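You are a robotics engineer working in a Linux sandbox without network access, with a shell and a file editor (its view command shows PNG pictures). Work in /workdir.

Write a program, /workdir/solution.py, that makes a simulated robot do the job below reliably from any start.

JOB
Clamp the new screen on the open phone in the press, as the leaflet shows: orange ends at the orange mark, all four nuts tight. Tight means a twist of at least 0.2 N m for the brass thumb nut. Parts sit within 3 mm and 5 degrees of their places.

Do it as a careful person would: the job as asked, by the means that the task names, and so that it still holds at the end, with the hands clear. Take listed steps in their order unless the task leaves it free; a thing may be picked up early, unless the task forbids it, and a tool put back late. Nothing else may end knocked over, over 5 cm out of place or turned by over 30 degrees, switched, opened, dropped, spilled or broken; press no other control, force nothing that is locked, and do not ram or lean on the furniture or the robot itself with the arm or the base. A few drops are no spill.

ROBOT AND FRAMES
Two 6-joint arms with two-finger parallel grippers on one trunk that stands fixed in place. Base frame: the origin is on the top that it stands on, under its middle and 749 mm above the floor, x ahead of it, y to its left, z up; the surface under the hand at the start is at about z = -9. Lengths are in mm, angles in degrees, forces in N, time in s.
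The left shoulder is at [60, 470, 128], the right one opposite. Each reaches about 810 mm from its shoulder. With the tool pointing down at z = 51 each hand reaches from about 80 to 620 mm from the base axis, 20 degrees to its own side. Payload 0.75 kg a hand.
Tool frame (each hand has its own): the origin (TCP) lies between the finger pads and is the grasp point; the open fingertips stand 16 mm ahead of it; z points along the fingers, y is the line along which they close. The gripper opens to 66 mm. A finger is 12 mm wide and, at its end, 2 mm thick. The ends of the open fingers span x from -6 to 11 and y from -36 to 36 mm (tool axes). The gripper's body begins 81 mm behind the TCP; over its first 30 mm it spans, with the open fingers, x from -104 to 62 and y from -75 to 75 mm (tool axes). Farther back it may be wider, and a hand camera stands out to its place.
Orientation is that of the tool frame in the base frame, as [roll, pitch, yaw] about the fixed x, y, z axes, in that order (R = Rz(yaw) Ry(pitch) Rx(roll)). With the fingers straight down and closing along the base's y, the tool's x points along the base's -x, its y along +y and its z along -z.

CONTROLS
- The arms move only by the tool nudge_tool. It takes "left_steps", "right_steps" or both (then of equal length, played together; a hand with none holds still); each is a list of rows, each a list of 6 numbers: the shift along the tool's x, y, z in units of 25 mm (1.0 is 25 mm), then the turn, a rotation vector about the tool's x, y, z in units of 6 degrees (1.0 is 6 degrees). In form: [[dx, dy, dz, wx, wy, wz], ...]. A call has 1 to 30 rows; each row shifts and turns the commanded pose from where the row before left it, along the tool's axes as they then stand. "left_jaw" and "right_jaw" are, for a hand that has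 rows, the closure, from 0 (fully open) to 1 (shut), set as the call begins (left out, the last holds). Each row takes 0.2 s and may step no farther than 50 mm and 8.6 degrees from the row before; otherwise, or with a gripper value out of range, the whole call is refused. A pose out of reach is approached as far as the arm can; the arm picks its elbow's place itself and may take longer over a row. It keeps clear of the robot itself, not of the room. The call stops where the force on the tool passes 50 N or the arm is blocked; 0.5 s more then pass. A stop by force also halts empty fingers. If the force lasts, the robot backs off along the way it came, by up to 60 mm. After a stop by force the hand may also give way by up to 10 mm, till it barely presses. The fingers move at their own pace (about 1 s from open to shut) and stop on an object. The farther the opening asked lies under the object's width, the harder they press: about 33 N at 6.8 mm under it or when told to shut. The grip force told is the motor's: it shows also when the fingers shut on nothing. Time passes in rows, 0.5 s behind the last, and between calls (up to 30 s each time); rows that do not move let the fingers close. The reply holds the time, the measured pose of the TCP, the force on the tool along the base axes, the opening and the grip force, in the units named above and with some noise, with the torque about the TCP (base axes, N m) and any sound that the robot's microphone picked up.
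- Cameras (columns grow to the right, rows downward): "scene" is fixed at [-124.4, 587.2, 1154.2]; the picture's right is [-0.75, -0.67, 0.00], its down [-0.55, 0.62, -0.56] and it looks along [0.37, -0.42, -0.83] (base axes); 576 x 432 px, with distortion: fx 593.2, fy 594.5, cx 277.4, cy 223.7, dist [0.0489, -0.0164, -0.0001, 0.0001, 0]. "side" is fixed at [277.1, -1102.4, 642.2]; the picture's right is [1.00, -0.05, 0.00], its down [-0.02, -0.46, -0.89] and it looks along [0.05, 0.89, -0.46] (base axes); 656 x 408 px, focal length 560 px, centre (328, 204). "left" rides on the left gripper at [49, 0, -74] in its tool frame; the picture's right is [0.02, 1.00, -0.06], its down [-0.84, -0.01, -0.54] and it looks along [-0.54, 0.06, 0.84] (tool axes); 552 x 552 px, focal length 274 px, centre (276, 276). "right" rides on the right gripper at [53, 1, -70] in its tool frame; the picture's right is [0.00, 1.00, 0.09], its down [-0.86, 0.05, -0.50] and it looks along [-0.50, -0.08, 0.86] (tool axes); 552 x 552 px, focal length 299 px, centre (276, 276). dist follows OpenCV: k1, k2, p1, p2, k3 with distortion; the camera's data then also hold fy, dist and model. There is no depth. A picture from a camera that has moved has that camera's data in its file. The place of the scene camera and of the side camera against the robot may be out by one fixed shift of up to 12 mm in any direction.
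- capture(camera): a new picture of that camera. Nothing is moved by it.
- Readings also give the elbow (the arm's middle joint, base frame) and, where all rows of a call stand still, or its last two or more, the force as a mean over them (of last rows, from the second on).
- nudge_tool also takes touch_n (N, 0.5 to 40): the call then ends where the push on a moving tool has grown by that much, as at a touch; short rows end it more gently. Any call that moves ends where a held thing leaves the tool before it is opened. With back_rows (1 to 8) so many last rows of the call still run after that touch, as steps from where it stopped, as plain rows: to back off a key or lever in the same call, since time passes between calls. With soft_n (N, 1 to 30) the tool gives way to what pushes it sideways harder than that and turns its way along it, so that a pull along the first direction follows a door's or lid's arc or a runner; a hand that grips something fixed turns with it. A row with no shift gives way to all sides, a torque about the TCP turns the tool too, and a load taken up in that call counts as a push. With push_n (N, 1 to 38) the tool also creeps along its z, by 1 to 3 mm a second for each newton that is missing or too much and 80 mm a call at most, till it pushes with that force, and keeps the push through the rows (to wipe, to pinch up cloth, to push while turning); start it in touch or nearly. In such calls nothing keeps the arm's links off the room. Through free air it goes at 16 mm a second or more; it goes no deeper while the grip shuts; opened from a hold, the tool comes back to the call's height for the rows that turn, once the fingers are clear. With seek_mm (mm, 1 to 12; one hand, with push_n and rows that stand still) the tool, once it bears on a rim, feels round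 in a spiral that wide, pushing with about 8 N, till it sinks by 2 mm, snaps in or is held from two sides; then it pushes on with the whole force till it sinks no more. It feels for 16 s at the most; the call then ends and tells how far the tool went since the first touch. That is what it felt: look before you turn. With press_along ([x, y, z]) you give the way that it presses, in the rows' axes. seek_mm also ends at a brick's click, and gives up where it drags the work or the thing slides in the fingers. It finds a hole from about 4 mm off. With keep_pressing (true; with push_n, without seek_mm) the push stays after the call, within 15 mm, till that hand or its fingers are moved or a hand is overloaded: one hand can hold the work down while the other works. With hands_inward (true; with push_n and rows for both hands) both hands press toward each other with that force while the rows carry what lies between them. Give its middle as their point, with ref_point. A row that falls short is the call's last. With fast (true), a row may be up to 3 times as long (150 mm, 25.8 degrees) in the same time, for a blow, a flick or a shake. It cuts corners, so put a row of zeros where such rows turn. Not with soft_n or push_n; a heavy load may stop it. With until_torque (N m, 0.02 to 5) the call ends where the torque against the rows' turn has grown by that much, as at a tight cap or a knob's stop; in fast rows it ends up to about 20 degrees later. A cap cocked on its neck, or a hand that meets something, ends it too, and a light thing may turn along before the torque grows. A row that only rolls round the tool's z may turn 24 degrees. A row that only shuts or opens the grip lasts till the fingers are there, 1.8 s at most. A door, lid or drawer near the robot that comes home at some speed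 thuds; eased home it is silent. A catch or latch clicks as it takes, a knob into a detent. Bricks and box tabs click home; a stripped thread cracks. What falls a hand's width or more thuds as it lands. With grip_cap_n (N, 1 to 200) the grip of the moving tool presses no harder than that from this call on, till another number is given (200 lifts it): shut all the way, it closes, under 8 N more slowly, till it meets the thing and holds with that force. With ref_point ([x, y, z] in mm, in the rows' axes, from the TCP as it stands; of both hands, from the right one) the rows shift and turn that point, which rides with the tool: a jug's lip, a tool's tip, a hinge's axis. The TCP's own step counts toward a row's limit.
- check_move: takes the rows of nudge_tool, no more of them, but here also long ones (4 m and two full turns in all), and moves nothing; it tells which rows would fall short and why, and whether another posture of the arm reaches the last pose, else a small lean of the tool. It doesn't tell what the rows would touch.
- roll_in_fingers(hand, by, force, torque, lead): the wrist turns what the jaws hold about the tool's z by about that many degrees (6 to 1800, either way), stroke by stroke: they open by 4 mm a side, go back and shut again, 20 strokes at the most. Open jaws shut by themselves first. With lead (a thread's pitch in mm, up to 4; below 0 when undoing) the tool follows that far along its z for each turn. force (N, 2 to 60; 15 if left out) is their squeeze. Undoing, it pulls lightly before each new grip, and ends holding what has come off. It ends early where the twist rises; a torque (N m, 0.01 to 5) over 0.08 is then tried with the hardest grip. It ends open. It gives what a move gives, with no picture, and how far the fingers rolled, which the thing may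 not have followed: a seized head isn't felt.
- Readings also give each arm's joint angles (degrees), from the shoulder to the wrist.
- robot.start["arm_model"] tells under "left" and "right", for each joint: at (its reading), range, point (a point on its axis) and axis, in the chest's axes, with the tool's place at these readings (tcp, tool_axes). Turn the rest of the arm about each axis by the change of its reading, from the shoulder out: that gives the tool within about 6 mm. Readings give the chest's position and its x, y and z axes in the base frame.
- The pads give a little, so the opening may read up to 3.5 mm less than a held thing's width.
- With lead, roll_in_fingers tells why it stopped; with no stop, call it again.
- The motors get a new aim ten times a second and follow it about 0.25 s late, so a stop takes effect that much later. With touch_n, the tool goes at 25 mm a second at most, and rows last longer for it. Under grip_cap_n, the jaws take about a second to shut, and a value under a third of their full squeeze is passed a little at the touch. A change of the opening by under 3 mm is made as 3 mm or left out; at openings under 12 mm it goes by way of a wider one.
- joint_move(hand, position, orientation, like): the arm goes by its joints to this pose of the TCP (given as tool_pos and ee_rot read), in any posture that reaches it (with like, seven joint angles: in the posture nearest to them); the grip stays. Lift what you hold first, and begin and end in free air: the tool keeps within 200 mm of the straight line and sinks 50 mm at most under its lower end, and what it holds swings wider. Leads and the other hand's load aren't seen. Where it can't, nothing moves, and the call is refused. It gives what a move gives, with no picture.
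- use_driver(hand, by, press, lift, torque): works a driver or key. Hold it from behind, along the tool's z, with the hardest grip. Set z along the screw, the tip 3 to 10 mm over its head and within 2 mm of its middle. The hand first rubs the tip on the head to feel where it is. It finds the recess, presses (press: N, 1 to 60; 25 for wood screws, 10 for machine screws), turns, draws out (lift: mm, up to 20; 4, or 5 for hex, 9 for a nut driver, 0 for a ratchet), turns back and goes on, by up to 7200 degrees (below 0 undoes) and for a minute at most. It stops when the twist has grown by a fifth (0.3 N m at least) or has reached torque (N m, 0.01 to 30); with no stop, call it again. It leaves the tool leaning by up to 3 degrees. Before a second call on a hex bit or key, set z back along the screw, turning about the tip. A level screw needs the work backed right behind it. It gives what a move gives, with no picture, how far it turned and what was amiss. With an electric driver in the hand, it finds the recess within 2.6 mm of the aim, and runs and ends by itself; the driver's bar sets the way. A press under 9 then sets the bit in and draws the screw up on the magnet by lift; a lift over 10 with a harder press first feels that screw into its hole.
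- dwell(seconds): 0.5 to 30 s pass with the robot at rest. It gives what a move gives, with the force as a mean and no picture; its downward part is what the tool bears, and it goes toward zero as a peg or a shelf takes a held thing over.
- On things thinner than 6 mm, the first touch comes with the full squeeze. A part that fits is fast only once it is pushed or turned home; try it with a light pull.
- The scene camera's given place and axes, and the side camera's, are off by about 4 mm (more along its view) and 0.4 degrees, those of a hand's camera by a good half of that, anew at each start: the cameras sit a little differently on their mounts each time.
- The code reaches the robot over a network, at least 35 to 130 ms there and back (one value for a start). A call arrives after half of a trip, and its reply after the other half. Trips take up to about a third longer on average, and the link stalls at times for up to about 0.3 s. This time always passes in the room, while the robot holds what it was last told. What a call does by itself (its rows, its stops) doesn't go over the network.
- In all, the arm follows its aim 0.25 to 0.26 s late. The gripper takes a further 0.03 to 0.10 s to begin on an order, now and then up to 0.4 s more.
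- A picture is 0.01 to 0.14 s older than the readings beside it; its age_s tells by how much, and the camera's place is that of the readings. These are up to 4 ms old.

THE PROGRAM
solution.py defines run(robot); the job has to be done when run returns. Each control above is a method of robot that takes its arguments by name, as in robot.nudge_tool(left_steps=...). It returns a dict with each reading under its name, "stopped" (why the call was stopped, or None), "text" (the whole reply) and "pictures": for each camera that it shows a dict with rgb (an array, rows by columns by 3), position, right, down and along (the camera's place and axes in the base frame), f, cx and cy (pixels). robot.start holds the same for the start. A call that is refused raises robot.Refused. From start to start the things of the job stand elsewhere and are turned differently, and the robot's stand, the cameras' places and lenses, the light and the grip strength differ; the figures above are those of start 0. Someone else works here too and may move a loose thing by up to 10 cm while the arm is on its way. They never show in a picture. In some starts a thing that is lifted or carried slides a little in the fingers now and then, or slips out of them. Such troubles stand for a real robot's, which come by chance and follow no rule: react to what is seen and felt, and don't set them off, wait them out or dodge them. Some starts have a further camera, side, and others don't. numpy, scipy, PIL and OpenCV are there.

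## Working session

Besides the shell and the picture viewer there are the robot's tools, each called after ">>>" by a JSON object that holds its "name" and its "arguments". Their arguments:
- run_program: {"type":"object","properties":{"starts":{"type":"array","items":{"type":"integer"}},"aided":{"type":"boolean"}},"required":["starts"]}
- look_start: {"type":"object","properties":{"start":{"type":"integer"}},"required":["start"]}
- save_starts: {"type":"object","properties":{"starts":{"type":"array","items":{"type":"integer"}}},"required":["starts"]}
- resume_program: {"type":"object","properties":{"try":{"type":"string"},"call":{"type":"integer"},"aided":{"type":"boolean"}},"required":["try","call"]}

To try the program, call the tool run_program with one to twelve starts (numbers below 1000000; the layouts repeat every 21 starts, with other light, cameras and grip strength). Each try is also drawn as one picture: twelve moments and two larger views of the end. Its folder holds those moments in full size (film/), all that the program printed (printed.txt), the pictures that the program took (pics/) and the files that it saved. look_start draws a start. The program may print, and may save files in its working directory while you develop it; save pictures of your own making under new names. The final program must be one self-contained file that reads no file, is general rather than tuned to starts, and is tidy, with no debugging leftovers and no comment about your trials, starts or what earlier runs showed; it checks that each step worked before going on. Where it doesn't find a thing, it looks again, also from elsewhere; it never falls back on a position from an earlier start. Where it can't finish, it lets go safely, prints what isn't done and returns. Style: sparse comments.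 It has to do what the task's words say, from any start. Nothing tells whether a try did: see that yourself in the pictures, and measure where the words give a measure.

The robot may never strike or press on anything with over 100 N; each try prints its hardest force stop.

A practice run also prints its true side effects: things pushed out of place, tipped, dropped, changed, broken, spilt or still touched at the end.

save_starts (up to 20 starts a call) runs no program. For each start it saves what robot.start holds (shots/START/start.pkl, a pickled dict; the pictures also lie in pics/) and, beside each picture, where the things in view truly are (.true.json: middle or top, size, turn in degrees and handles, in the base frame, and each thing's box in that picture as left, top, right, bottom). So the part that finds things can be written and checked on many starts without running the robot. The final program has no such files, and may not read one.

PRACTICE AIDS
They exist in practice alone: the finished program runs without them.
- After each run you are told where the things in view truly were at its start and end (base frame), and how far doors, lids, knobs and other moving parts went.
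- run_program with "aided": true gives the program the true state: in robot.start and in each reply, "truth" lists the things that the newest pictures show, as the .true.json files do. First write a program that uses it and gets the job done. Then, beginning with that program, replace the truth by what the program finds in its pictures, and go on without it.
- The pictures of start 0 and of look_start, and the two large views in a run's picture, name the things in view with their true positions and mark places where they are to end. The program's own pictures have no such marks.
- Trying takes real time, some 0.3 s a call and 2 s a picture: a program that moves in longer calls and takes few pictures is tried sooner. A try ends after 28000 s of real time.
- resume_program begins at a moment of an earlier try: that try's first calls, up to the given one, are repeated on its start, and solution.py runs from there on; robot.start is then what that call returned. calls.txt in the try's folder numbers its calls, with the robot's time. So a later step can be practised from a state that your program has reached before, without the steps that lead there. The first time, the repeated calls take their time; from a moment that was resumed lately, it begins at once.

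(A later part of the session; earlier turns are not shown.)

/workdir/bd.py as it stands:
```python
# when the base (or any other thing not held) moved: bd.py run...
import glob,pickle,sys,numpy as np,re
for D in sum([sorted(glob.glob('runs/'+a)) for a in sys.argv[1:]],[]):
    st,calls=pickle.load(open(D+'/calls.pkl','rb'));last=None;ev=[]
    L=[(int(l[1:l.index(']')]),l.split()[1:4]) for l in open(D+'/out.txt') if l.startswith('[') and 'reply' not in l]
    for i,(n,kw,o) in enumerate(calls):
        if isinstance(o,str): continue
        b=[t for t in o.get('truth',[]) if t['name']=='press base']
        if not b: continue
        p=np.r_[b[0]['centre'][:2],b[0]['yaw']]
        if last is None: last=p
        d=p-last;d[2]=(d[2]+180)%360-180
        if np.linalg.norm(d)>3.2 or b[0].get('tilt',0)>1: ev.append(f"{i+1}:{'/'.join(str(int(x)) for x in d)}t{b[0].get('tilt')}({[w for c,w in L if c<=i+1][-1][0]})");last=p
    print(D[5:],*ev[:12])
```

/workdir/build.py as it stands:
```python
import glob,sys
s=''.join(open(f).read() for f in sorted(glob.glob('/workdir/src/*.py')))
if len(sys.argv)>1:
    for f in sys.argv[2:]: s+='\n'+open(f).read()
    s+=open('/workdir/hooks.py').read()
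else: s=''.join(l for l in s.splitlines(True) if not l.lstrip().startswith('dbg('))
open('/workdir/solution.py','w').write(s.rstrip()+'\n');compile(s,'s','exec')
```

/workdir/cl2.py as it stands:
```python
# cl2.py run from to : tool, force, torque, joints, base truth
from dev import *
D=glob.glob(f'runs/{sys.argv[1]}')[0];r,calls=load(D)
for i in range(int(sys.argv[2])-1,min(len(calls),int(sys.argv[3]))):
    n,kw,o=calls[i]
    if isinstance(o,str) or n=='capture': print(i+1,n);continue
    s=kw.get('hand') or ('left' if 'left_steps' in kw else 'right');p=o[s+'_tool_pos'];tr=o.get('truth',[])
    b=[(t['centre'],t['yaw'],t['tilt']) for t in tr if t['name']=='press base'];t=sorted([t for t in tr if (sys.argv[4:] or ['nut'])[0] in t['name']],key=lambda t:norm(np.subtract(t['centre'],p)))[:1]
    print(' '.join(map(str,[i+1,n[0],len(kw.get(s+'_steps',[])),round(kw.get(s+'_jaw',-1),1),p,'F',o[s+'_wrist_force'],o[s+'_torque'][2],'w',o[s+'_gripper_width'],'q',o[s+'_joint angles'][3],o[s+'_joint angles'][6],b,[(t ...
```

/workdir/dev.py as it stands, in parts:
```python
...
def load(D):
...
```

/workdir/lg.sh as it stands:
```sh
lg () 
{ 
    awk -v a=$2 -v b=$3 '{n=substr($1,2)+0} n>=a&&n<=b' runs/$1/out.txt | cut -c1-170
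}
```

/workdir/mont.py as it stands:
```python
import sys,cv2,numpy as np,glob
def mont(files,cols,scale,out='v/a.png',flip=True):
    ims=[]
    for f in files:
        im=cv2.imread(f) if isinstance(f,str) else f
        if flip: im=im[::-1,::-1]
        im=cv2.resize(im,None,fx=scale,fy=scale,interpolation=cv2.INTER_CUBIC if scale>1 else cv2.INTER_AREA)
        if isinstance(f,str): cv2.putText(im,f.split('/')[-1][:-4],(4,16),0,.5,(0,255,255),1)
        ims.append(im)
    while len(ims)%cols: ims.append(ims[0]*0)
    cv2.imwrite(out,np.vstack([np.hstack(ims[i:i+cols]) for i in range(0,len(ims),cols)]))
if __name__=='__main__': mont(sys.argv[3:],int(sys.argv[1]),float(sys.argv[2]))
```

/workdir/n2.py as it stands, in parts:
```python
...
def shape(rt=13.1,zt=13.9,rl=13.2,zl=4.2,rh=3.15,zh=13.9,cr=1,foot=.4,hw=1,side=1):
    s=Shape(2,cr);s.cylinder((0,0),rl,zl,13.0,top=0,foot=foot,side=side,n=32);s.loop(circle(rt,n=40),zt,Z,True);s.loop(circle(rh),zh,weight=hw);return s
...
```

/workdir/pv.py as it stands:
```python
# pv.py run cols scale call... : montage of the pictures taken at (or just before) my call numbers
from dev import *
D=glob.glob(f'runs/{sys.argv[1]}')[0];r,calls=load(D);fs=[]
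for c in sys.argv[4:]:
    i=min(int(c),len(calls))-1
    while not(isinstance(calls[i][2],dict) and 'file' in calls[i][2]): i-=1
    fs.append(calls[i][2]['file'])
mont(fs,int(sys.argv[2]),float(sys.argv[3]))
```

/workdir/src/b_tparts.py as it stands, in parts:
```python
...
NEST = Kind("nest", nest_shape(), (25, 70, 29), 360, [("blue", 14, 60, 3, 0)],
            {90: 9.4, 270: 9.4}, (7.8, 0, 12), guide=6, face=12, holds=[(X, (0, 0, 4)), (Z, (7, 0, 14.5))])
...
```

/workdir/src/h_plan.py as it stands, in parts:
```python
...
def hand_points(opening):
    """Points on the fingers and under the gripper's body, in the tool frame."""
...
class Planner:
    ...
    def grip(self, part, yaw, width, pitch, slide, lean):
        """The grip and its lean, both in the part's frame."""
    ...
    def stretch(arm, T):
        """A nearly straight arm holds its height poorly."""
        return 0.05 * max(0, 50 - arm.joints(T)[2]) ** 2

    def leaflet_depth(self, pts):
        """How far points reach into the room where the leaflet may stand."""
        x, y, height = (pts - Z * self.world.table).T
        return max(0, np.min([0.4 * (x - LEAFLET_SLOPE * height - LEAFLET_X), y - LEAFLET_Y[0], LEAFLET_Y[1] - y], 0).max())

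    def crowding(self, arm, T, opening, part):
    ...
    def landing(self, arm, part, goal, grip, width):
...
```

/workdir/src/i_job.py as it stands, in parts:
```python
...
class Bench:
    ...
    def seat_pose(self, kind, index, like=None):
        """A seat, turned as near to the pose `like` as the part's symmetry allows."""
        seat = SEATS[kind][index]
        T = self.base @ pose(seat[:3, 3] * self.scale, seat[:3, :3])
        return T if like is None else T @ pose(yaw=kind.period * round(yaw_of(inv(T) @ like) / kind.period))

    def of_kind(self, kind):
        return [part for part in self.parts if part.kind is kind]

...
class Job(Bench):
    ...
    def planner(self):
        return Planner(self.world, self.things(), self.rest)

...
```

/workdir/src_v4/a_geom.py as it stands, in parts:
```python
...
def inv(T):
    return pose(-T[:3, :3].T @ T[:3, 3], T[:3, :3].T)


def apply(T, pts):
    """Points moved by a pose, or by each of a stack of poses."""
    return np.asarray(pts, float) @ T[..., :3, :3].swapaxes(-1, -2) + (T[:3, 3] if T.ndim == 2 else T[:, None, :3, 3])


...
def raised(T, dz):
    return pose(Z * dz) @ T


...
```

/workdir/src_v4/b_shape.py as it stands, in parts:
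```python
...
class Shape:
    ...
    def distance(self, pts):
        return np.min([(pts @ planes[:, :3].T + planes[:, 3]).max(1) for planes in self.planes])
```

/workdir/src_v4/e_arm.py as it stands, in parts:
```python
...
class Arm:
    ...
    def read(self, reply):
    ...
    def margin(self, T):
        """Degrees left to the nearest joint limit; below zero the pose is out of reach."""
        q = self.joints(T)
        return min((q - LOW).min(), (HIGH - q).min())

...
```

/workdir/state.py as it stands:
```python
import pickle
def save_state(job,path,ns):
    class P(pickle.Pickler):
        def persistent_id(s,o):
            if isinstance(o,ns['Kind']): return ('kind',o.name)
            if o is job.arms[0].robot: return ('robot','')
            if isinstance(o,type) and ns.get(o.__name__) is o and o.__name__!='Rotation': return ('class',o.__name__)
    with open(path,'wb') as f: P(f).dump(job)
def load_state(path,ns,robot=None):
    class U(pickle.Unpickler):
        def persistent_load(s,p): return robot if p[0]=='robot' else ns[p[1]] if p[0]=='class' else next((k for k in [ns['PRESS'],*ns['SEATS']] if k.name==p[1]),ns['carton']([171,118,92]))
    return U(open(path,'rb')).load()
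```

```bash
cd /workdir && . ./lg.sh; python3 bd.py '042*' | cut -c1-330; grep stroke runs/042_start318/out.txt | grep -v "\[\]" | sed -E 's/\[[-0-9. ]+\] \[/[/; s/ +/ /g; s/0\./ /g' | cut -c1-100; lg 042_start318 125 200 | grep -E "===|TROUBLE|locate|at grasp" | sed -E 's/ +/ /g'| cut -c1-120; grep carton runs/042_start318/out.txt
```

```text
042_start214 592:3/-2/-1t0(regrip) 646:2/-2/-2t0(regrip) 686:2/2/-4t0(regrip) 783:3/-2/-2t0(regrip) 992:-1/-3/1t0(regrip) 996:2/-3/-1t0(regrip) 1147:2/-3/-1t0(regrip) 1198:1/-3/1t0(regrip)
042_start317 574:2/-2/-2t0(regrip) 632:3/-1/-1t0(regrip) 735:2/-3/-1t0(regrip) 821:2/-3/0t0(regrip) 938:0/-3/2t0(regrip) 1096:4/1/2t0(regrip) 1146:2/3/2t0(regrip) 1185:3/1/1t0(regrip)
042_start318 1029:2/-2/-2t0(regrip) 1109:3/-2/-2t0(regrip) 1146:2/1/-3t0(regrip) 1147:-3/2/-3t0(regrip) 1148:-2/4/-4t0(regrip) 1216:3/-3/0t0(regrip) 1274:2/-3/0t0(regrip) 1280:-2/-2/-4t0(regrip) 1283:-1/-1/-3t0(regrip) 1371:0/-4/0t0(regrip) 1426:1/-3/1t0(regrip) 1455:3/-2/-1t0(regrip)
042_start43
042_start47
042_start49
042_start53
042_start57
042_start61 460:2/-3/0t0(regrip) 609:2/-3/-1t0(regrip) 660:3/-1/-2t0(regrip) 815:2/-2/-3t0(feel) 900:1/-3/-1t0(stroke) 998:1/-3/1t0(regrip)
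[1122] stroke 230 0 [ 27  2  18  11] 24.5 95  07 -1.0 3
[1134] stroke 230 0 [ 26  21  16  22  27  31  13] 24.5 -125  07  9 3
[1149] stroke 230 0 [ 23  19  14  11  3  35  32  35  32] 24.8 -115  07  2 3
[1286] stroke 202 0 [ 31  34  25  26  19  18  15] 24.5 110  07 2.2 3
[1293] stroke 202 0 [ 33  45] 24.5 -150  07  5 3
[1448] stroke 214 0 [ 16  23  24  41] 24.5 -65  07 1.0 3
[1459] stroke 214 0 [ 26  3  31  11] 24.5 -140  07  1 3
[1471] stroke 214 0 [ 17  22  3  22  1 ] 24.8 -135  07 1.1 3
[1784] stroke 230 0 [ 25  31  11] 24.5 90  08 1.0 3
[1796] stroke 230 0 [ 28  28  2  15  12] 24.5 -135  08  8 3
[1805] stroke 230 0 [ 32  3  09] 24.5 -145  08  5 3
[125] at grasp [-0.02 0.28 -0.41 0.01 0.12 0.3 ] [0.1, 0.7, 2.1]
[146] === MOVE nest [649.68 289.04 -2.66] 0 0 left (90, 22, 0, -18, (90, 0)) 75.3 228.9
[151] locate nest 0.61 0.42 201 [ 0.74 0.83 0.15 0.03 -0.15 0.22]
[154] locate nest 0.62 0.44 178 [ 0.1 -0.04 -0.52 0.08 0.03 0.24]
[160] locate nest 0.65 0.39 146 [ 0.07 0.33 -0.14 0.23 0.4 0.19]
[162] TROUBLE something is in the left arm's way
[166] === MOVE nest [650.97 288.39 -3.16] 0 0 left (90, 15, 0, -18, (90, 0)) 98.9 257.1
[170] locate nest 0.66 0.47 201 [-0.71 0.25 0.33 -0.01 -0.04 -0.37]
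[173] locate nest 0.64 0.44 172 [ 0.17 -0.4 -0.1 -0.06 -0.09 0.12]
[177] locate nest 0.64 0.39 144 [ 0.19 0.21 -0.16 -0.05 0.29 -0.05]
[185] at grasp [-2.66 -3.68 -3.02 0.65 -0.49 -0.03] [4.3, -0.6, 8.0]
[185] TROUBLE the fingers do not get round the nest
[188] === MOVE nest [650.95 288.75 -3.1 ] 0 0 left (270, -22, 0, 18, (90, 0)) 110.1 281.5
[193] locate nest 0.35 0.31 185 [-4.06 3.58 -2.38 -0.13 -1.94 -8.87]
[196] locate nest 0.31 0.28 176 [ 5.68 0.63 -1.84 -0.15 -0.35 -0.28]
[196] TROUBLE the nest is not where it was
[80] carton 0.35 [171. 118.  92.] [604.48 445.03] 79
```

```bash
cd /workdir && python3 cl2.py 042_start318 1026 1030 | cut -c1-170; python3 cl2.py 042_start318 1106 1110 | cut -c1-170; python3 cl2.py 042_start317 629 633 | cut -c1-170; python3 cl2.py 042_start318 161 163 nest | cut -c1-170; python3 pv.py 042_start318 4 0.6 151 160 177 196
```

```text
1026 n 7 -1 [389.4 72.2 75] F [-3.3 5.2 1.5] 04 w 24.8 q 66.8 138.9 [345 35 26] -90 0 [390 72 59] 119 0
1027 n 7 -1 [390 72.1 75] F [-6.8 7.4 1.6] 0.11 w 24.8 q 66.6 118.7 [345 35 26] -90 0 [390 72 59] 98 0
1028 n 7 -1 [390.4 71.8 74.9] F [-6.9 7.7 0.6] 04 w 24.8 q 66.4 98.5 [345 35 26] -90 0 [390 72 59] 78 0
1029 n 7 -1 [390.9 71.1 74.8] F [-6.9 7.1 1.8] 07 w 24.8 q 66 78.7 [345 34 26] -90 0 [390 71 59] 58 0
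1030 n 7 -1 [391 70.6 74.7] F [-5.6 7.6 -0.2] 09 w 24.8 q 65.8 58.8 [345 34 26] -90 0 [390 71 59] 39 0
1106 j 0 -1 [392.6 67.7 74] F [-2.8 3.3 -0.7] 06 w 51.8 q 64.9 159.3 [347 33 26] -91 0 [394 69 56] 102 0
1107 n 5 1 [393 67.5 74.1] F [0.8 -1.2 0] 02 w 24.8 q 64.9 159.3 [347 33 26] -91 0 [394 69 56] 102 0
1108 n 7 -1 [393 67.5 74] F [-4.7 4.6 2.2] 09 w 24.8 q 64.9 139.5 [347 33 26] -91 0 [394 69 56] 82 0
1109 n 7 -1 [393.6 66.6 73.7] F [0.7 -0.1 8.8] 08 w 24.8 q 64.5 119.1 [348 32 26] -92 0 [395 68 56] 62 0
1110 n 7 -1 [393.6 66.7 73.7] F [-6.2 6.1 1.1] 04 w 24.8 q 64.6 99.4 [348 32 26] -92 0 [395 68 56] 42 0
629 n 5 1 [352.8 6.7 78.6] F [-0.7 -1.6 0.1] -02 w 27.4 q 53.7 159.2 [297 -22 30] -100 0 [354 9 65] -69 0
630 n 7 -1 [352.7 6.8 78.5] F [-2.9 3.5 0.6] 0.1 w 27.4 q 53.7 139.4 [297 -22 30] -100 0 [354 9 65] -89 0
631 n 7 -1 [352.6 6.9 78.4] F [-5.3 8.6 0.1] 06 w 27.4 q 53.6 119.3 [297 -22 30] -100 0 [354 9 65] -109 0
632 n 7 -1 [352.9 6.5 78.3] F [-3.4 3.5 2.3] 02 w 27.4 q 52.9 99.1 [298 -22 30] -100 0 [354 9 65] -129 0
633 n 7 -1 [353 6.5 78.2] F [-4.1 5.2 0.9] 0.1 w 27.4 q 52.6 79.1 [298 -22 30] -100 0 [354 9 65] -149 0
161 n 5 -1 [649.5 287.9 38.6] F [-14.1 6.1 8] -0.57 w 22.7 q 71 29.3 [343 36 26] -88 0 [653 293 10] -77 0
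162 j 0 -1 [652.9 287.7 41.5] F [-17.2 7.1 12] -0.85 w 22.7 q 70.1 29.4 [343 36 26] -88 0 [653 293 10] -77 0
163 j 0 -1 [653 287.7 41.8] F [-1.2 0.4 2.5] -0.29 w 22.7 q 70.1 29.3 [343 36 26] -88 0 [653 293 10] -77 0
```

View /workdir/v/a.png

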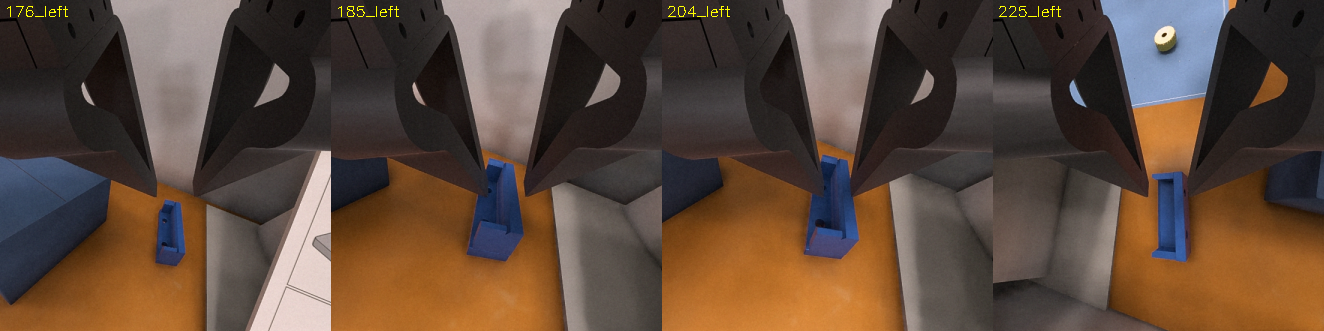

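```bash
cd /workdir && for d in runs/0[234]*; do n=${d##*start}; if [ $((n%21)) = 3 ] && [ -f $d/out.txt ]; then echo -n "${d#runs/} "; grep -m1 -A400 -E "MOVE nest \[ ?6" $d/out.txt | grep -E "MOVE|TROUBLE|at grasp" | head -3 | sed -E 's/\[[0-9]+\] //; s/=== MOVE//; s/(\.[0-9])[0-9]/\1/g; s/ +/ /g' | cut -c1-75 | tr '\n' '|'; echo; fi; done; python3 - <<'E'
import json,glob,pickle,numpy as np
L=pickle.load(open('layouts.pkl','rb'))[0]
for k in range(21):
    r=[t for f in glob.glob(f'shots/{k}/**/*.true.json',recursive=True) for j in [json.load(open(f))] for t in (j if isinstance(j,list) else j.get('things',[])) if t['name']=='leaflet']
    far=[(t['name'][:8],t['centre'][:2]) for t in L[k] if t['centre'][0]>520]
    if r and far: print(k,r[0]['centre'],r[0]['size'],r[0]['yaw'],far)
E
```

```text
025_start3  nest [655.1 289.5 -4.4] 0 0 left (90, 8, 0, -18) 31.5 246.3|at grasp [-0.4 -0.6 -0.6 0.2 -0.0 -0.1] [0.5, -0.2, -0.4]| phone [ 265.3 -232.0 6.7] 0 0 right (0, 0, 0, 0) 2.7 291.3|
030_start150  nest [649.3 289.7 -3.3] 0 0 left (270, -8, 0, 9) 39.7 226.6|TROUBLE something is in the left arm's way| nest [652.2 290.0 -2.5] 0 0 left (90, 15, 0, -9) 46.4 242.9|
031_start171  nest [648.8 291.4 -3.3 ] 0 0 left (270, -8, 0, 9, (90, 0)) 45.4 322.0|TROUBLE something is in the left arm's way| nest [652.4 291.1 -2.3 ] 0 0 left (90, 15, 0, -9, (90, 0)) 61.2 339.6|
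032_start213  nest [653.2 289.9 -2.5] 0 0 left (90, 8, 0, -18, (90, 0)) 54.2 258.6|at grasp [-0.0 0.1 -0.5 0.0 -0.0 -0.1] [9.1, -0.7, 3.0]| phone [ 268. -231.9 7.6] 0 0 right (0, 0, 0, 0, (0, 0)) 4.3 317.0|
032_start234  nest [649.2 290.4 -3.3] 0 0 left (270, -8, 0, 18, (90, 0)) 62.2 327.4|at grasp [ 0.4 -0.4 -0.8 -0.0 -0.0 0.1] [-8.0, 1.8, 1.3]| phone [ 264.8 -234.2 7.4] 0 0 right (0, 0, 0, 0, (0, 0)) 3.1 375.9|
032_start255  nest [649.6 288.9 -3.8] 0 0 left (90, 22, 0, -18, (90, 0)) 75.5 232.6|TROUBLE the nest is not where it was| nest [586.6 302.7 -4.8 ] 0 0 left (270, -8, 0, 9, (90, 0)) 36.3 273.1|
034_start234  nest [650.9 289.8 -3.3] 0 0 left (270, -8, 0, 18, (90, 0)) 64.3 231.5|at grasp [ 0.6 0.5 -0.0 -0.1 0.1 -0.0] [4.2, 0.2, 8.5]| phone [ 265.7 -232.9 7.4] 0 0 right (0, 0, 0, 0, (0, 0)) 2.7 283.4|
036_start318 
042_start318  nest [649.6 289.0 -2.6] 0 0 left (90, 22, 0, -18, (90, 0)) 75.3 228.9|TROUBLE something is in the left arm's way| nest [650.9 288.3 -3.1] 0 0 left (90, 15, 0, -18, (90, 0)) 98.9 257.1|
3 [639.0, 25.0, 132.0] [432.0, 198.0, 273.0] -90.0 [('blue end', [653.0, 293.0])]
4 [630.0, -18.0, 123.0] [397.0, 182.0, 251.0] -96.0 [('black cr', [552.0, 322.0])]
```

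```bash
cd /workdir && cat > q2.py <<'E'
from dev import *
exec(open('state.py').read())
for f in ('runs/042_start318/state146.pkl',):
    job=load_state(f,globals());P=job.planner();part=max(job.of_kind(NEST),key=lambda p:p.T[0,3]);arm=job.arms[1];goal=job.seat_pose(NEST,0)
    for yaw,sg in ((90,1),(270,-1)):
        for pitch in (-8,0,8,15,22):
            g,l=P.grip(part,yaw,9.4*job.scale,sg*pitch,0,-18*sg);T=part.T@l@g;pts=apply(T,hand_points(23))
            gap=min(t.kind.shape.distance(apply(inv(t.T),pts)/job.scale) for t in job.clutter)
            print(yaw,pitch,'margin %.1f stretch %.0f crowd %.0f leaf %.0f ymin %.0f carton %.0f land %.0f'%(min(arm.margin(T),arm.margin(raised(T,50))),P.stretch(arm,T),P.crowding(arm,T,23,part),P.leaflet_depth(pts),pts[:,1].min(),gap,P.landing(arm,part,goal,g,9)),pts[pts[:,1].argmin()].round())
E
python3 q2.py
```

```text
90 -8 margin -12.2 stretch 73 crowd 53 leaf 7 ymin 248 carton -3 land inf [646. 248. 144.]
90 0 margin -12.2 stretch 19 crowd 70 leaf 11 ymin 244 carton -4 land inf [631. 244. 140.]
90 8 margin 17.3 stretch 0 crowd 108 leaf 16 ymin 239 carton -6 land 0 [616. 239. 136.]
90 15 margin 22.8 stretch 0 crowd 47 leaf 17 ymin 235 carton -2 land 0 [605. 235. 131.]
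90 22 margin 26.7 stretch 0 crowd 35 leaf 15 ymin 230 carton -1 land 0 [594. 230. 125.]
270 -8 margin -12.2 stretch 73 crowd 33 leaf 8 ymin 247 carton -2 land inf [642. 247. 144.]
270 0 margin -1.4 stretch 12 crowd 45 leaf 12 ymin 243 carton -3 land 12 [627. 243. 140.]
270 8 margin 14.5 stretch 0 crowd 83 leaf 17 ymin 238 carton -4 land 0 [613. 238. 136.]
270 15 margin 16.3 stretch 0 crowd 65 leaf 16 ymin 233 carton -3 land 0 [601. 233. 130.]
270 22 margin 20.1 stretch 0 crowd 56 leaf 17 ymin 229 carton -2 land 0 [590. 229. 122.]
```

```bash
cd /workdir && python3 build.py && python3 lint.py; grep -n "dbg\|truth\|open(\|state" solution.py; wc solution.py; cp solution.py final_v2.py; python3 -c "import ast;ast.parse(open('solution.py').read())"
```

```text
unused local pts in distance
unused local profile in nest_shape
unused local scale in fit_shape
unused local others in fit_shape
unused local sight in find_mount
unused local height in shows_boss
unused local turn in propose
unused local sigma in examine
unused local views in lies_of_nut
unused local others in lies_of_nut
unused local lies in lies_of_nut
unused local table in find_carton
unused local part in crowding
unused local shift in best_slide
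unused local top in best_slide
unused local kind in of_kind
unused local T in in_the_way
unused local skip in in_the_way
unused local taken in locate
unused local depth in firm_stroke
unused local now in lay_by
unused ['run']
unknown attr set()
long [980, 1059, 1060, 1200, 1313, 1601, 1609, 1956]
  2063  13001 101713 solution.py
```

```bash
cd /workdir && cmp solution.py final_v2.py && sed -n 1,400p solution.py
```

```text
"""Clamp a new screen on an open phone in the screen press."""
import collections
import contextlib
import functools
import itertools

import cv2
import numpy as np
from scipy.spatial import ConvexHull
from scipy.spatial.transform import Rotation

X, Y, Z = np.eye(3)
DEG = np.pi / 180
norm = np.linalg.norm


# ---------------------------------------------------------------- poses (mm, degrees)

def rot(vec):
    return cv2.Rodrigues(np.asarray(vec, float) * DEG)[0]


def rotvec(R):
    return Rotation.from_matrix(R[:3, :3]).as_rotvec(degrees=True)


def pose(p=(0, 0, 0), R=None, yaw=0.0):
    T = np.eye(4)
    T[:3, :3] = rot(Z * yaw) if R is None else R
    T[:3, 3] = p
    return T


def inv(T):
    return pose(-T[:3, :3].T @ T[:3, 3], T[:3, :3].T)


def apply(T, pts):
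    """Points moved by a pose, or by each of a stack of poses."""
    return np.asarray(pts, float) @ T[..., :3, :3].swapaxes(-1, -2) + (T[:3, 3] if T.ndim == 2 else T[:, None, :3, 3])


def twist(d):
    return pose(d[:3], rot(d[3:6]))


def untwist(T):
    return np.r_[T[:3, 3], rotvec(T)]


def raised(T, dz):
    return pose(Z * dz) @ T


def turned(T, angle):
    return pose(T[:3, 3], rot(Z * angle) @ T[:3, :3])


def yaw_of(T):
    return np.degrees(np.arctan2(T[1, 0] - T[0, 1], T[0, 0] + T[1, 1]))


def tilt_of(T):
    return np.degrees(np.arccos(np.clip(T[2, 2], -1, 1)))


def facing_up(v):
    """The least rotation that points v upward."""
    axis = np.cross(v, Z)
    return rot((unit(axis) if norm(axis) > 1e-6 else X) * np.degrees(np.arctan2(norm(axis), v[2])))


def wrap(angle, period=360.0):
    return (angle + period / 2) % period - period / 2


def unit(v):
    return v / np.maximum(norm(v, axis=-1, keepdims=True), 1e-9)


# ---------------------------------------------------------------- shapes of the parts

def outline(length, width, radius=0.0, at=(0, 0)):
    """Counter-clockwise corner points of a rounded rectangle."""
    pts = []
    for k, (sx, sy) in enumerate([(1, 1), (-1, 1), (-1, -1), (1, -1)]):
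        for a in np.linspace(90 * k, 90 * k + 90, 4 if radius else 1) * DEG:
            pts.append([sx * (length / 2 - radius) + radius * np.cos(a),
                        sy * (width / 2 - radius) + radius * np.sin(a)])
    return np.array(pts) + at


def circle(radius, at=(0, 0), n=16):
    a = np.arange(n) * 2 * np.pi / n
    return np.c_[np.cos(a), np.sin(a)] * radius / np.cos(np.pi / n) + at


def level(pts, z):
    return np.c_[pts, np.full(len(pts), float(z))]


class Shape:
    """Edge samples of a part, and convex solids that tell which of them are hidden.

    crease: how much an edge counts where both its faces are in view.
    """

    def __init__(self, spacing, crease=1.0):
        self.spacing, self.crease = spacing, crease
        self.rows = np.zeros((0, 13))
        self.rounds, self.solids, self.planes = [], [], []

    def line(self, a, b, n1, n2, weight=1.0):
        a, b = np.array(a, float), np.array(b, float)
        n = max(1, int(norm(b - a) / self.spacing + 0.37))
        pts = a + np.outer((np.arange(n) + 0.5) / n, b - a)
        rest = np.tile(np.r_[unit(b - a), n1, n2, weight], (n, 1))
        self.rows = np.vstack([self.rows, np.c_[pts, rest]])

    def loop(self, pts, z, face=Z, walled=False, weight=1.0):
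        pts = level(pts, z)
        for a, b in zip(pts, np.roll(pts, -1, 0)):
            self.line(a, b, face, np.cross(unit(b - a), Z) if walled else face, weight)

    def solid(self, pts):
        self.solids.append(np.array(pts, float))
        self.planes.append(np.unique(ConvexHull(pts).equations.round(4), axis=0))

    def prism(self, pts, z0, z1, top=1.0, foot=0.5, upright=0.0):
        self.solid(np.vstack([level(pts, z0), level(pts, z1)]))
        if top:
            self.loop(pts, z1, Z, True, top)
        if foot:
            self.loop(pts, z0, -Z, True, foot)
        if upright:
            normals = np.cross(unit(level(np.roll(pts, -1, 0) - pts, 0)), Z)
            for p, n1, n2 in zip(pts, normals, np.roll(normals, 1, 0)):
                self.line([*p, z0], [*p, z1], n1, n2, upright)

    def cylinder(self, at, radius, z0, z1, top=1.0, foot=0.5, side=1.0, n=16):
        self.prism(circle(radius, at, n), z0, z1, top, foot)
        count = max(1, int((z1 - z0) / 2.5 + 0.37))
        for z in z0 + (np.arange(count) + 0.5) / count * (z1 - z0):
            self.rounds.append([*at, z, radius, side])

    def samples(self, eye):
        """All edge points, their tangents and weights; those facing away weigh nothing."""
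        pts, tangent, n1, n2, weight = np.split(self.rows, [3, 6, 9, 12], axis=1)
        sight = unit(eye - pts)
        first, second = (n1 * sight).sum(1) > 0.1, (n2 * sight).sum(1) > 0.1
        weight = weight[:, 0] * np.where(first & second & ((n1 * n2).sum(1) < 0.5), self.crease, first | second)
        if self.rounds:
            axis, radius, side = np.split(np.array(self.rounds), [3, 4], axis=1)
            flat = (eye - axis) * [1, 1, 0]
            c = np.minimum(radius / (norm(flat, axis=1, keepdims=True) + 1e-6), 1)
            mid = axis + unit(flat) * radius * c
            off = np.cross(Z, unit(flat)) * radius * np.sqrt(1 - c * c)
            side = side[:, 0] * (c[:, 0] < 0.8) * np.minimum(1, 1.5 * norm(unit(eye - axis)[:, :2], axis=1))
            pts = np.vstack([pts, mid + off, mid - off])
            tangent = np.vstack([tangent, np.tile(Z, (2 * len(mid), 1))])
            weight = np.r_[weight, side, side]
        return pts, tangent, weight

    def side_of(self, pts):
        x, y = (pts[:, :2] / self.rows[:, :2].max(0)).T
        return 2 * (x > y) + (x > -y)

    def hides(self, eye, pts, grow=-0.25):
        hidden = np.zeros(len(pts), bool)
        for planes in self.planes:
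            start = pts @ planes[:, :3].T + planes[:, 3] - grow
            slope = (eye - pts) @ planes[:, :3].T
            slope[np.abs(slope) < 1e-9] = 1e-9
            t = -start / slope
            enter = np.where(slope < 0, t, 0).max(1).clip(0)
            leave = np.where(slope > 0, t, 1).min(1).clip(None, 1)
            hidden |= enter < leave
        return hidden

    def distance(self, pts):
        return np.min([(pts @ planes[:, :3].T + planes[:, 3]).max(1) for planes in self.planes])


DECK, POST_TOP, BAR_TOP, STUD_TOP = 12.0, 44.2, 53.7, 63.3
STUDS = [(38.25 * a, 47.3 * b) for a in (-1, 1) for b in (-1, 1)]


def press_shape():
    s = Shape(4)
    s.prism(outline(179.6, 123.8, 5), 0, DECK - 0.15, foot=0.2)
    s.loop(outline(8.2, 58.8, 1, (83.75, 0)), DECK)
    s.loop(outline(51.6, 8.8, 0, (0, -52.15)), DECK)
    for x, y in STUDS:
        a, b = np.sign([x, y])
        s.cylinder((x, y), 7, DECK, POST_TOP, top=0.6, foot=0.2, side=0.5)
        s.cylinder((x, y), 2.8, POST_TOP, STUD_TOP, top=0.3, foot=0, side=0.5, n=8)
        s.cylinder((55.35 * a, 17.1 * b), 2.1, DECK, 18.1, top=0.6, foot=0.3, side=0.6, n=8)
        s.prism(outline(9.6, 2, 0, (17.7 * a, 19.5 * b)), DECK, 13.1, top=0.3, foot=0.3)
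        if b > 0:
            s.prism(outline(2, 41, 0, (23.55 * a, 0)), DECK, 13.1, top=0.3, foot=0.3)
    return s


def nest_shape():
    s = Shape(2.5)
    s.prism(outline(25, 70), 0, 7.7, top=0, foot=0.7, upright=1)
    s.line([-12.5, -35, 7.7], [-12.5, 35, 7.7], Z, -X, 0.7)
    s.solid([[x, y, z] for y in (-35, 35) for x, z in [(12.5, 7.7), (12.5, 29), (5.1, 29), (3.1, 25.6), (3.1, 7.7)]])
    s.loop(outline(7.4, 70, 0, (8.8, 0)), 29, Z, True)
    for z in (7.7, 25.6):
        s.line([3.1, -29.7, z], [3.1, 29.7, z], -X, -X, 0.3)
    for a in (-1, 1):
        profile = [(35, 7.7), (35, 29), (31.7, 29), (29.7, 25.6), (29.7, 7.7)]
        s.solid([[x, a * y, z] for x in (-10.6, 3.1) for y, z in profile])
        s.loop(outline(13.7, 3.3, 0, (-3.75, 33.35 * a)), 29, Z, True)
        s.line([12.5, 35 * a, 7.7], [12.5, 35 * a, 29], X, a * Y)
        s.line([-10.6, 35 * a, 7.7], [-10.6, 35 * a, 29], -X, a * Y)
        s.line([-10.6, 29.7 * a, 7.7], [-10.6, 29.7 * a, 25.6], -X, -a * Y, 0.5)
        s.loop(circle(3.4, (-4.55, 17 * a), 12), 7.7, weight=0.7)
    return s


def slab_shape(length, width, height, radius, top=1.0, foot=0.5, prints=(), crease=1.0):
    s = Shape(2.5 if length > 60 else 1.5, crease)
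    s.prism(outline(length, width, radius), 0, height, top, foot)
    for pts in prints:
        s.loop(pts, height)
    return s


def phone_shape():
    s = slab_shape(124, 58, 7, 8, top=0, foot=0.1, prints=[
        outline(120.3, 54.3, 6.5), outline(12.3, 44.4, 2, (51.8, 0))])
    for pts in [[(-44, 25), (-44, 11.3), (39.8, 11.3), (39.8, 25)], [(44, 7.3), (22.3, 7.3), (22.3, -23.3), (44, -23.3)],
                [(-5.5, 13), (-5.5, 23)], [(13.3, 13), (13.3, 23)]]:
        for a, b in zip(pts, pts[1:]):
            s.line([*a, 7], [*b, 7], Z, Z)
    return s


def screen_shape():
    return slab_shape(123.3, 57.5, 2.5, 7, prints=[outline(12, 44.5, 2, (54, 0)), outline(31.4, 13.2, 0, (-34.25, -14.15))])


def bar_shape():
    s = Shape(2)
    s.prism(outline(17.8, 115.9), 0, 8.8, foot=0.7, upright=1)
    for y in (-47.25, 47.25):
        s.loop(circle(3.65, (0, y)), 8.8)
    return s


def nut_shape():
    s = Shape(2, crease=0.2)
    s.cylinder((0, 0), 13.25, 4.9, 13.0, top=0, foot=0.8, n=32)
    s.loop(circle(13.2, n=40), 13.5, Z, True)
    s.loop(circle(3.3), 13.9)
    s.cylinder((0, 0), 6.6, 0, 4.9, top=0, foot=1.5, side=0.5)
    s.loop(circle(3.7), 0, -Z, weight=1.5)
    return s


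def finger_shape(opening):
    s = Shape(2)
    for a in (-1, 1):
        def at(*pts):
            return (np.array(pts) + [0.75, opening / 2, 0]) * [1, a, 1]
        far, near, outer = at([-1.3, 0, 14.5], [8.65, 0, 14.5], [8.65, 1.35, 14.5])
        ends = at([-14.3, 2.1, -40], [19.9, 0, -30], [19.9, 13.95, -30])
        for p, q, weight in [(far, near, 3), (near, outer, 2), (far, ends[0], 1), (near, ends[1], 0.3), (outer, ends[2], 1)]:
            s.line(p, q, -Z, -Z, weight)
        s.solids.append(at([-2, 0, 15], [9, 0, 15], [9, 1.6, 15], [-20, 1, -60], [28, 0, -60], [28, 23, -60]))
        s.solids.append(at(*itertools.product((-24, 20), (-6, 25), (-58, -80))))
    return s


class Kind:
    """A sort of part.

    period: the turn that leaves it looking the same; face: the height of its plainest outline;
    paint: patches on that face (colour, length, width, x, y); grips: hand's yaw -> width held;
    tips: where the fingertips go; guide: how deep its seat is; drop: how far above it is let go;
    lift: how high it is laid out; holds: (closing axis, point) by which it is stood up again.
    """

    def __init__(self, name, shape, size, period, paint, grips=None, tips=(0, 0, 1.8), guide=0.0, drop=0.0,
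                 lift=0.0, face=None, squeeze=20, holds=()):
        self.name, self.shape, self.size, self.period = name, shape, np.array(size, float), period
        self.paint, self.face, self.grips, self.tips = paint, face or size[2], grips, np.array(tips, float)
        self.guide, self.drop, self.lift, self.squeeze, self.holds = guide, drop, lift, squeeze, holds
        self.faces = {"nut": [Z, -Z, X], "nest": [Z, -Z, X, -X, Y, -Y], "bar": [Z, X, -X]}.get(name, [Z])

    def corners(self, scale):
        return np.vstack(self.shape.solids) * scale

    def middle(self, T, scale):
        return apply(T, Z * self.size[2] * scale / 2)


def carton(size):
    rims = [("navy", size[0] - 12, 4, 0, side * (size[1] / 2 - 7)) for side in (-1, 1)]
    return Kind("carton", slab_shape(*size, 1), size, 180, rims)


CARTON_SIZES = [(147, 94, 72), (147, 72, 94), (94, 72, 147)]
RIBS, FULL_GRIP = 11.0, 200
PRESS = Kind("press base", press_shape(), (180, 124, STUD_TOP), 360,
             [("grey", 150, 110, 0, 0), ("orange", 4, 50, 83.75, 0)], face=DECK)
BED = Kind("bed", slab_shape(43.8, 35.9, 7.8, 3, foot=0.8, crease=0.35), (44, 36, 8), 180, [("red", 36, 28, 0, 0)],
           {0: 36, 180: 36, 90: 44, 270: 44}, (0, 0, 2.2), guide=1.2)
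NEST = Kind("nest", nest_shape(), (25, 70, 29), 360, [("blue", 14, 60, 3, 0)],
            {90: 9.4, 270: 9.4}, (7.8, 0, 12), guide=6, face=12, holds=[(X, (0, 0, 4)), (Z, (7, 0, 14.5))])
PHONE = Kind("phone", phone_shape(), (124, 58, 7), 360,
             [("black", 70, 30, -16, -8), ("orange", 7, 36, 51.8, 0), ("board", 30, 8, -25, 18)],
             {0: 58, 180: 58}, (0, 0, -1), guide=20.5, lift=RIBS)
SCREEN = Kind("screen", screen_shape(), (124, 58, 2.5), 360,
              [("black", 56, 48, 14, 0), ("orange", 7, 36, 54, 0), ("grey", 26, 9, -34.25, -14.15)],
              {0: 58, 180: 58}, (0, 0, -1.8), guide=13.5, drop=1, lift=RIBS)
PAD = Kind("pad", slab_shape(122.9, 56.8, 7.8, 6.7), (123, 57, 8), 180, [("green", 110, 48, 0, 0)],
           {0: 57, 180: 57}, guide=11, drop=2, squeeze=8)
PLATE = Kind("plate", slab_shape(123, 57.4, 5.9, 6.8, foot=0.2), (123, 57.4, 6), 180, [("plain", 108, 44, 0, 0)],
             {0: 57.4, 180: 57.4}, (0, 0, 0), guide=3, lift=RIBS)
BAR = Kind("bar", bar_shape(), (18, 116, 9), 180, [("black", 11, 108, 0, 0)], {90: 18, 270: 18}, guide=18.5,
           face=5, holds=[(Z, (0, 0, 4.5))])
NUT = Kind("nut", nut_shape(), (27, 27, 14), 30, [("brass", 17, 17, 0, 0)], {yaw: 27 for yaw in range(0, 360, 30)},
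           squeeze=FULL_GRIP, holds=[(rot(Z * yaw) @ Y, (0, 0, 9)) for yaw in range(0, 180, 30)])

SEATS = {  # in the leaflet's order; +x is the orange end of the base, the phone and the screen
    BED: [pose([0, 0, 12.7])],
    NEST: [pose([59.9, 0, 12.7]), pose([-59.9, 0, 12.7], yaw=180)],
    PHONE: [pose([0, 0, 21])],
    SCREEN: [pose([0, 0, 28.1])],
    PAD: [pose([0, 0, 30.7])],
    PLATE: [pose([0, 0, 38])],
    BAR: [pose([x, 0, 44.9]) for x in (-38.25, 38.25)],
    NUT: [pose([x, y, STUD_TOP]) for x, y in STUDS],
}


# ---------------------------------------------------------------- arm kinematics

UPPER_ARM, FOREARM, HAND = np.array([59.55, 0.0, 300.0]), 300.05, 199.7
LOW = np.array([-170, -100, 24, -170, -100, -171.0])
HIGH = np.array([170, 68, 176, 170, 123, 171.0])
TOOL_AXES = np.array([[0, 0, 1], [0, 1, 0], [-1, 0, 0.0]])
POINT_DOWN = np.diag([-1.0, 1, -1])
PADS = pose([2, 0, 10.5])  # where the fingertips hold a part, in the tool frame


def tool_down(p, yaw, pitch=0.0):
    """Fingers down, the camera looking toward yaw; pitch leans the fingers that way too."""
    return pose(p, rot(Z * yaw) @ rot(-Y * pitch) @ POINT_DOWN)


class Chain:
    def __init__(self, shoulder, sign):
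        self.shoulder, self.sign = np.array(shoulder, float), sign

    def frames(self, q):
        """The tool pose, and a point and the direction of each joint's axis."""
        s, R, p = self.sign, np.eye(3), self.shoulder
        points, axes = [], []
        links = [0 * X, UPPER_ARM, FOREARM * X, 0 * X, 0 * X, HAND * X]
        for axis, angle, link in zip([s * Z, Y, Y, s * X, Y, s * X], q - 90 * np.eye(6)[2], links):
            points.append(p)
            axes.append(R @ axis)
            R = R @ rot(axis * angle)
            p = p + R @ link
        return pose(p, R @ TOOL_AXES), np.array(points), np.array(axes)

    def forward(self, q):
        return self.frames(q)[0]

    def inverse(self, T):
        w = T[:3, 3] - HAND * T[:3, 2] - self.shoulder
        upper, bend = norm(UPPER_ARM), np.arctan2(UPPER_ARM[0], UPPER_ARM[2])
        c = (w @ w - upper ** 2 - FOREARM ** 2) / (2 * upper * FOREARM)
        elbow = np.arccos(np.clip(c, -1, 1))
        waist = np.arctan2(w[1], w[0])
        lean = np.arctan2(norm(w[:2]), w[2]) - np.arctan2(FOREARM * np.sin(elbow), upper + FOREARM * np.cos(elbow))
        M = (rot(Z * waist / DEG) @ rot(Y * ((lean + elbow) / DEG - 90))).T @ T[:3, :3] @ TOOL_AXES.T
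        wrist = np.arctan2(M[1, 0], -M[2, 0]), np.arccos(np.clip(M[0, 0], -1, 1)), np.arctan2(M[0, 1], M[0, 2])
        s = self.sign
        return np.degrees([s * waist, lean - bend, elbow + bend, s * wrist[0], wrist[1], s * wrist[2]])


# ---------------------------------------------------------------- fitting shapes to pictures

def sample(image, uv):
    uv = np.ascontiguousarray(uv, np.float32)
    return cv2.remap(image, uv, None, cv2.INTER_LINEAR, borderMode=cv2.BORDER_CONSTANT)


class Fit:
    """A pose, the share of its edges that were found, that share on its worst side, and how many were in view."""

    def __init__(self, T, score=0.0, worst=0.0, count=0, info=None):
        self.T, self.score, self.worst, self.count, self.rating = T, score, worst, count, 0.0
        self.info = np.zeros((6, 6)) if info is None else info
```

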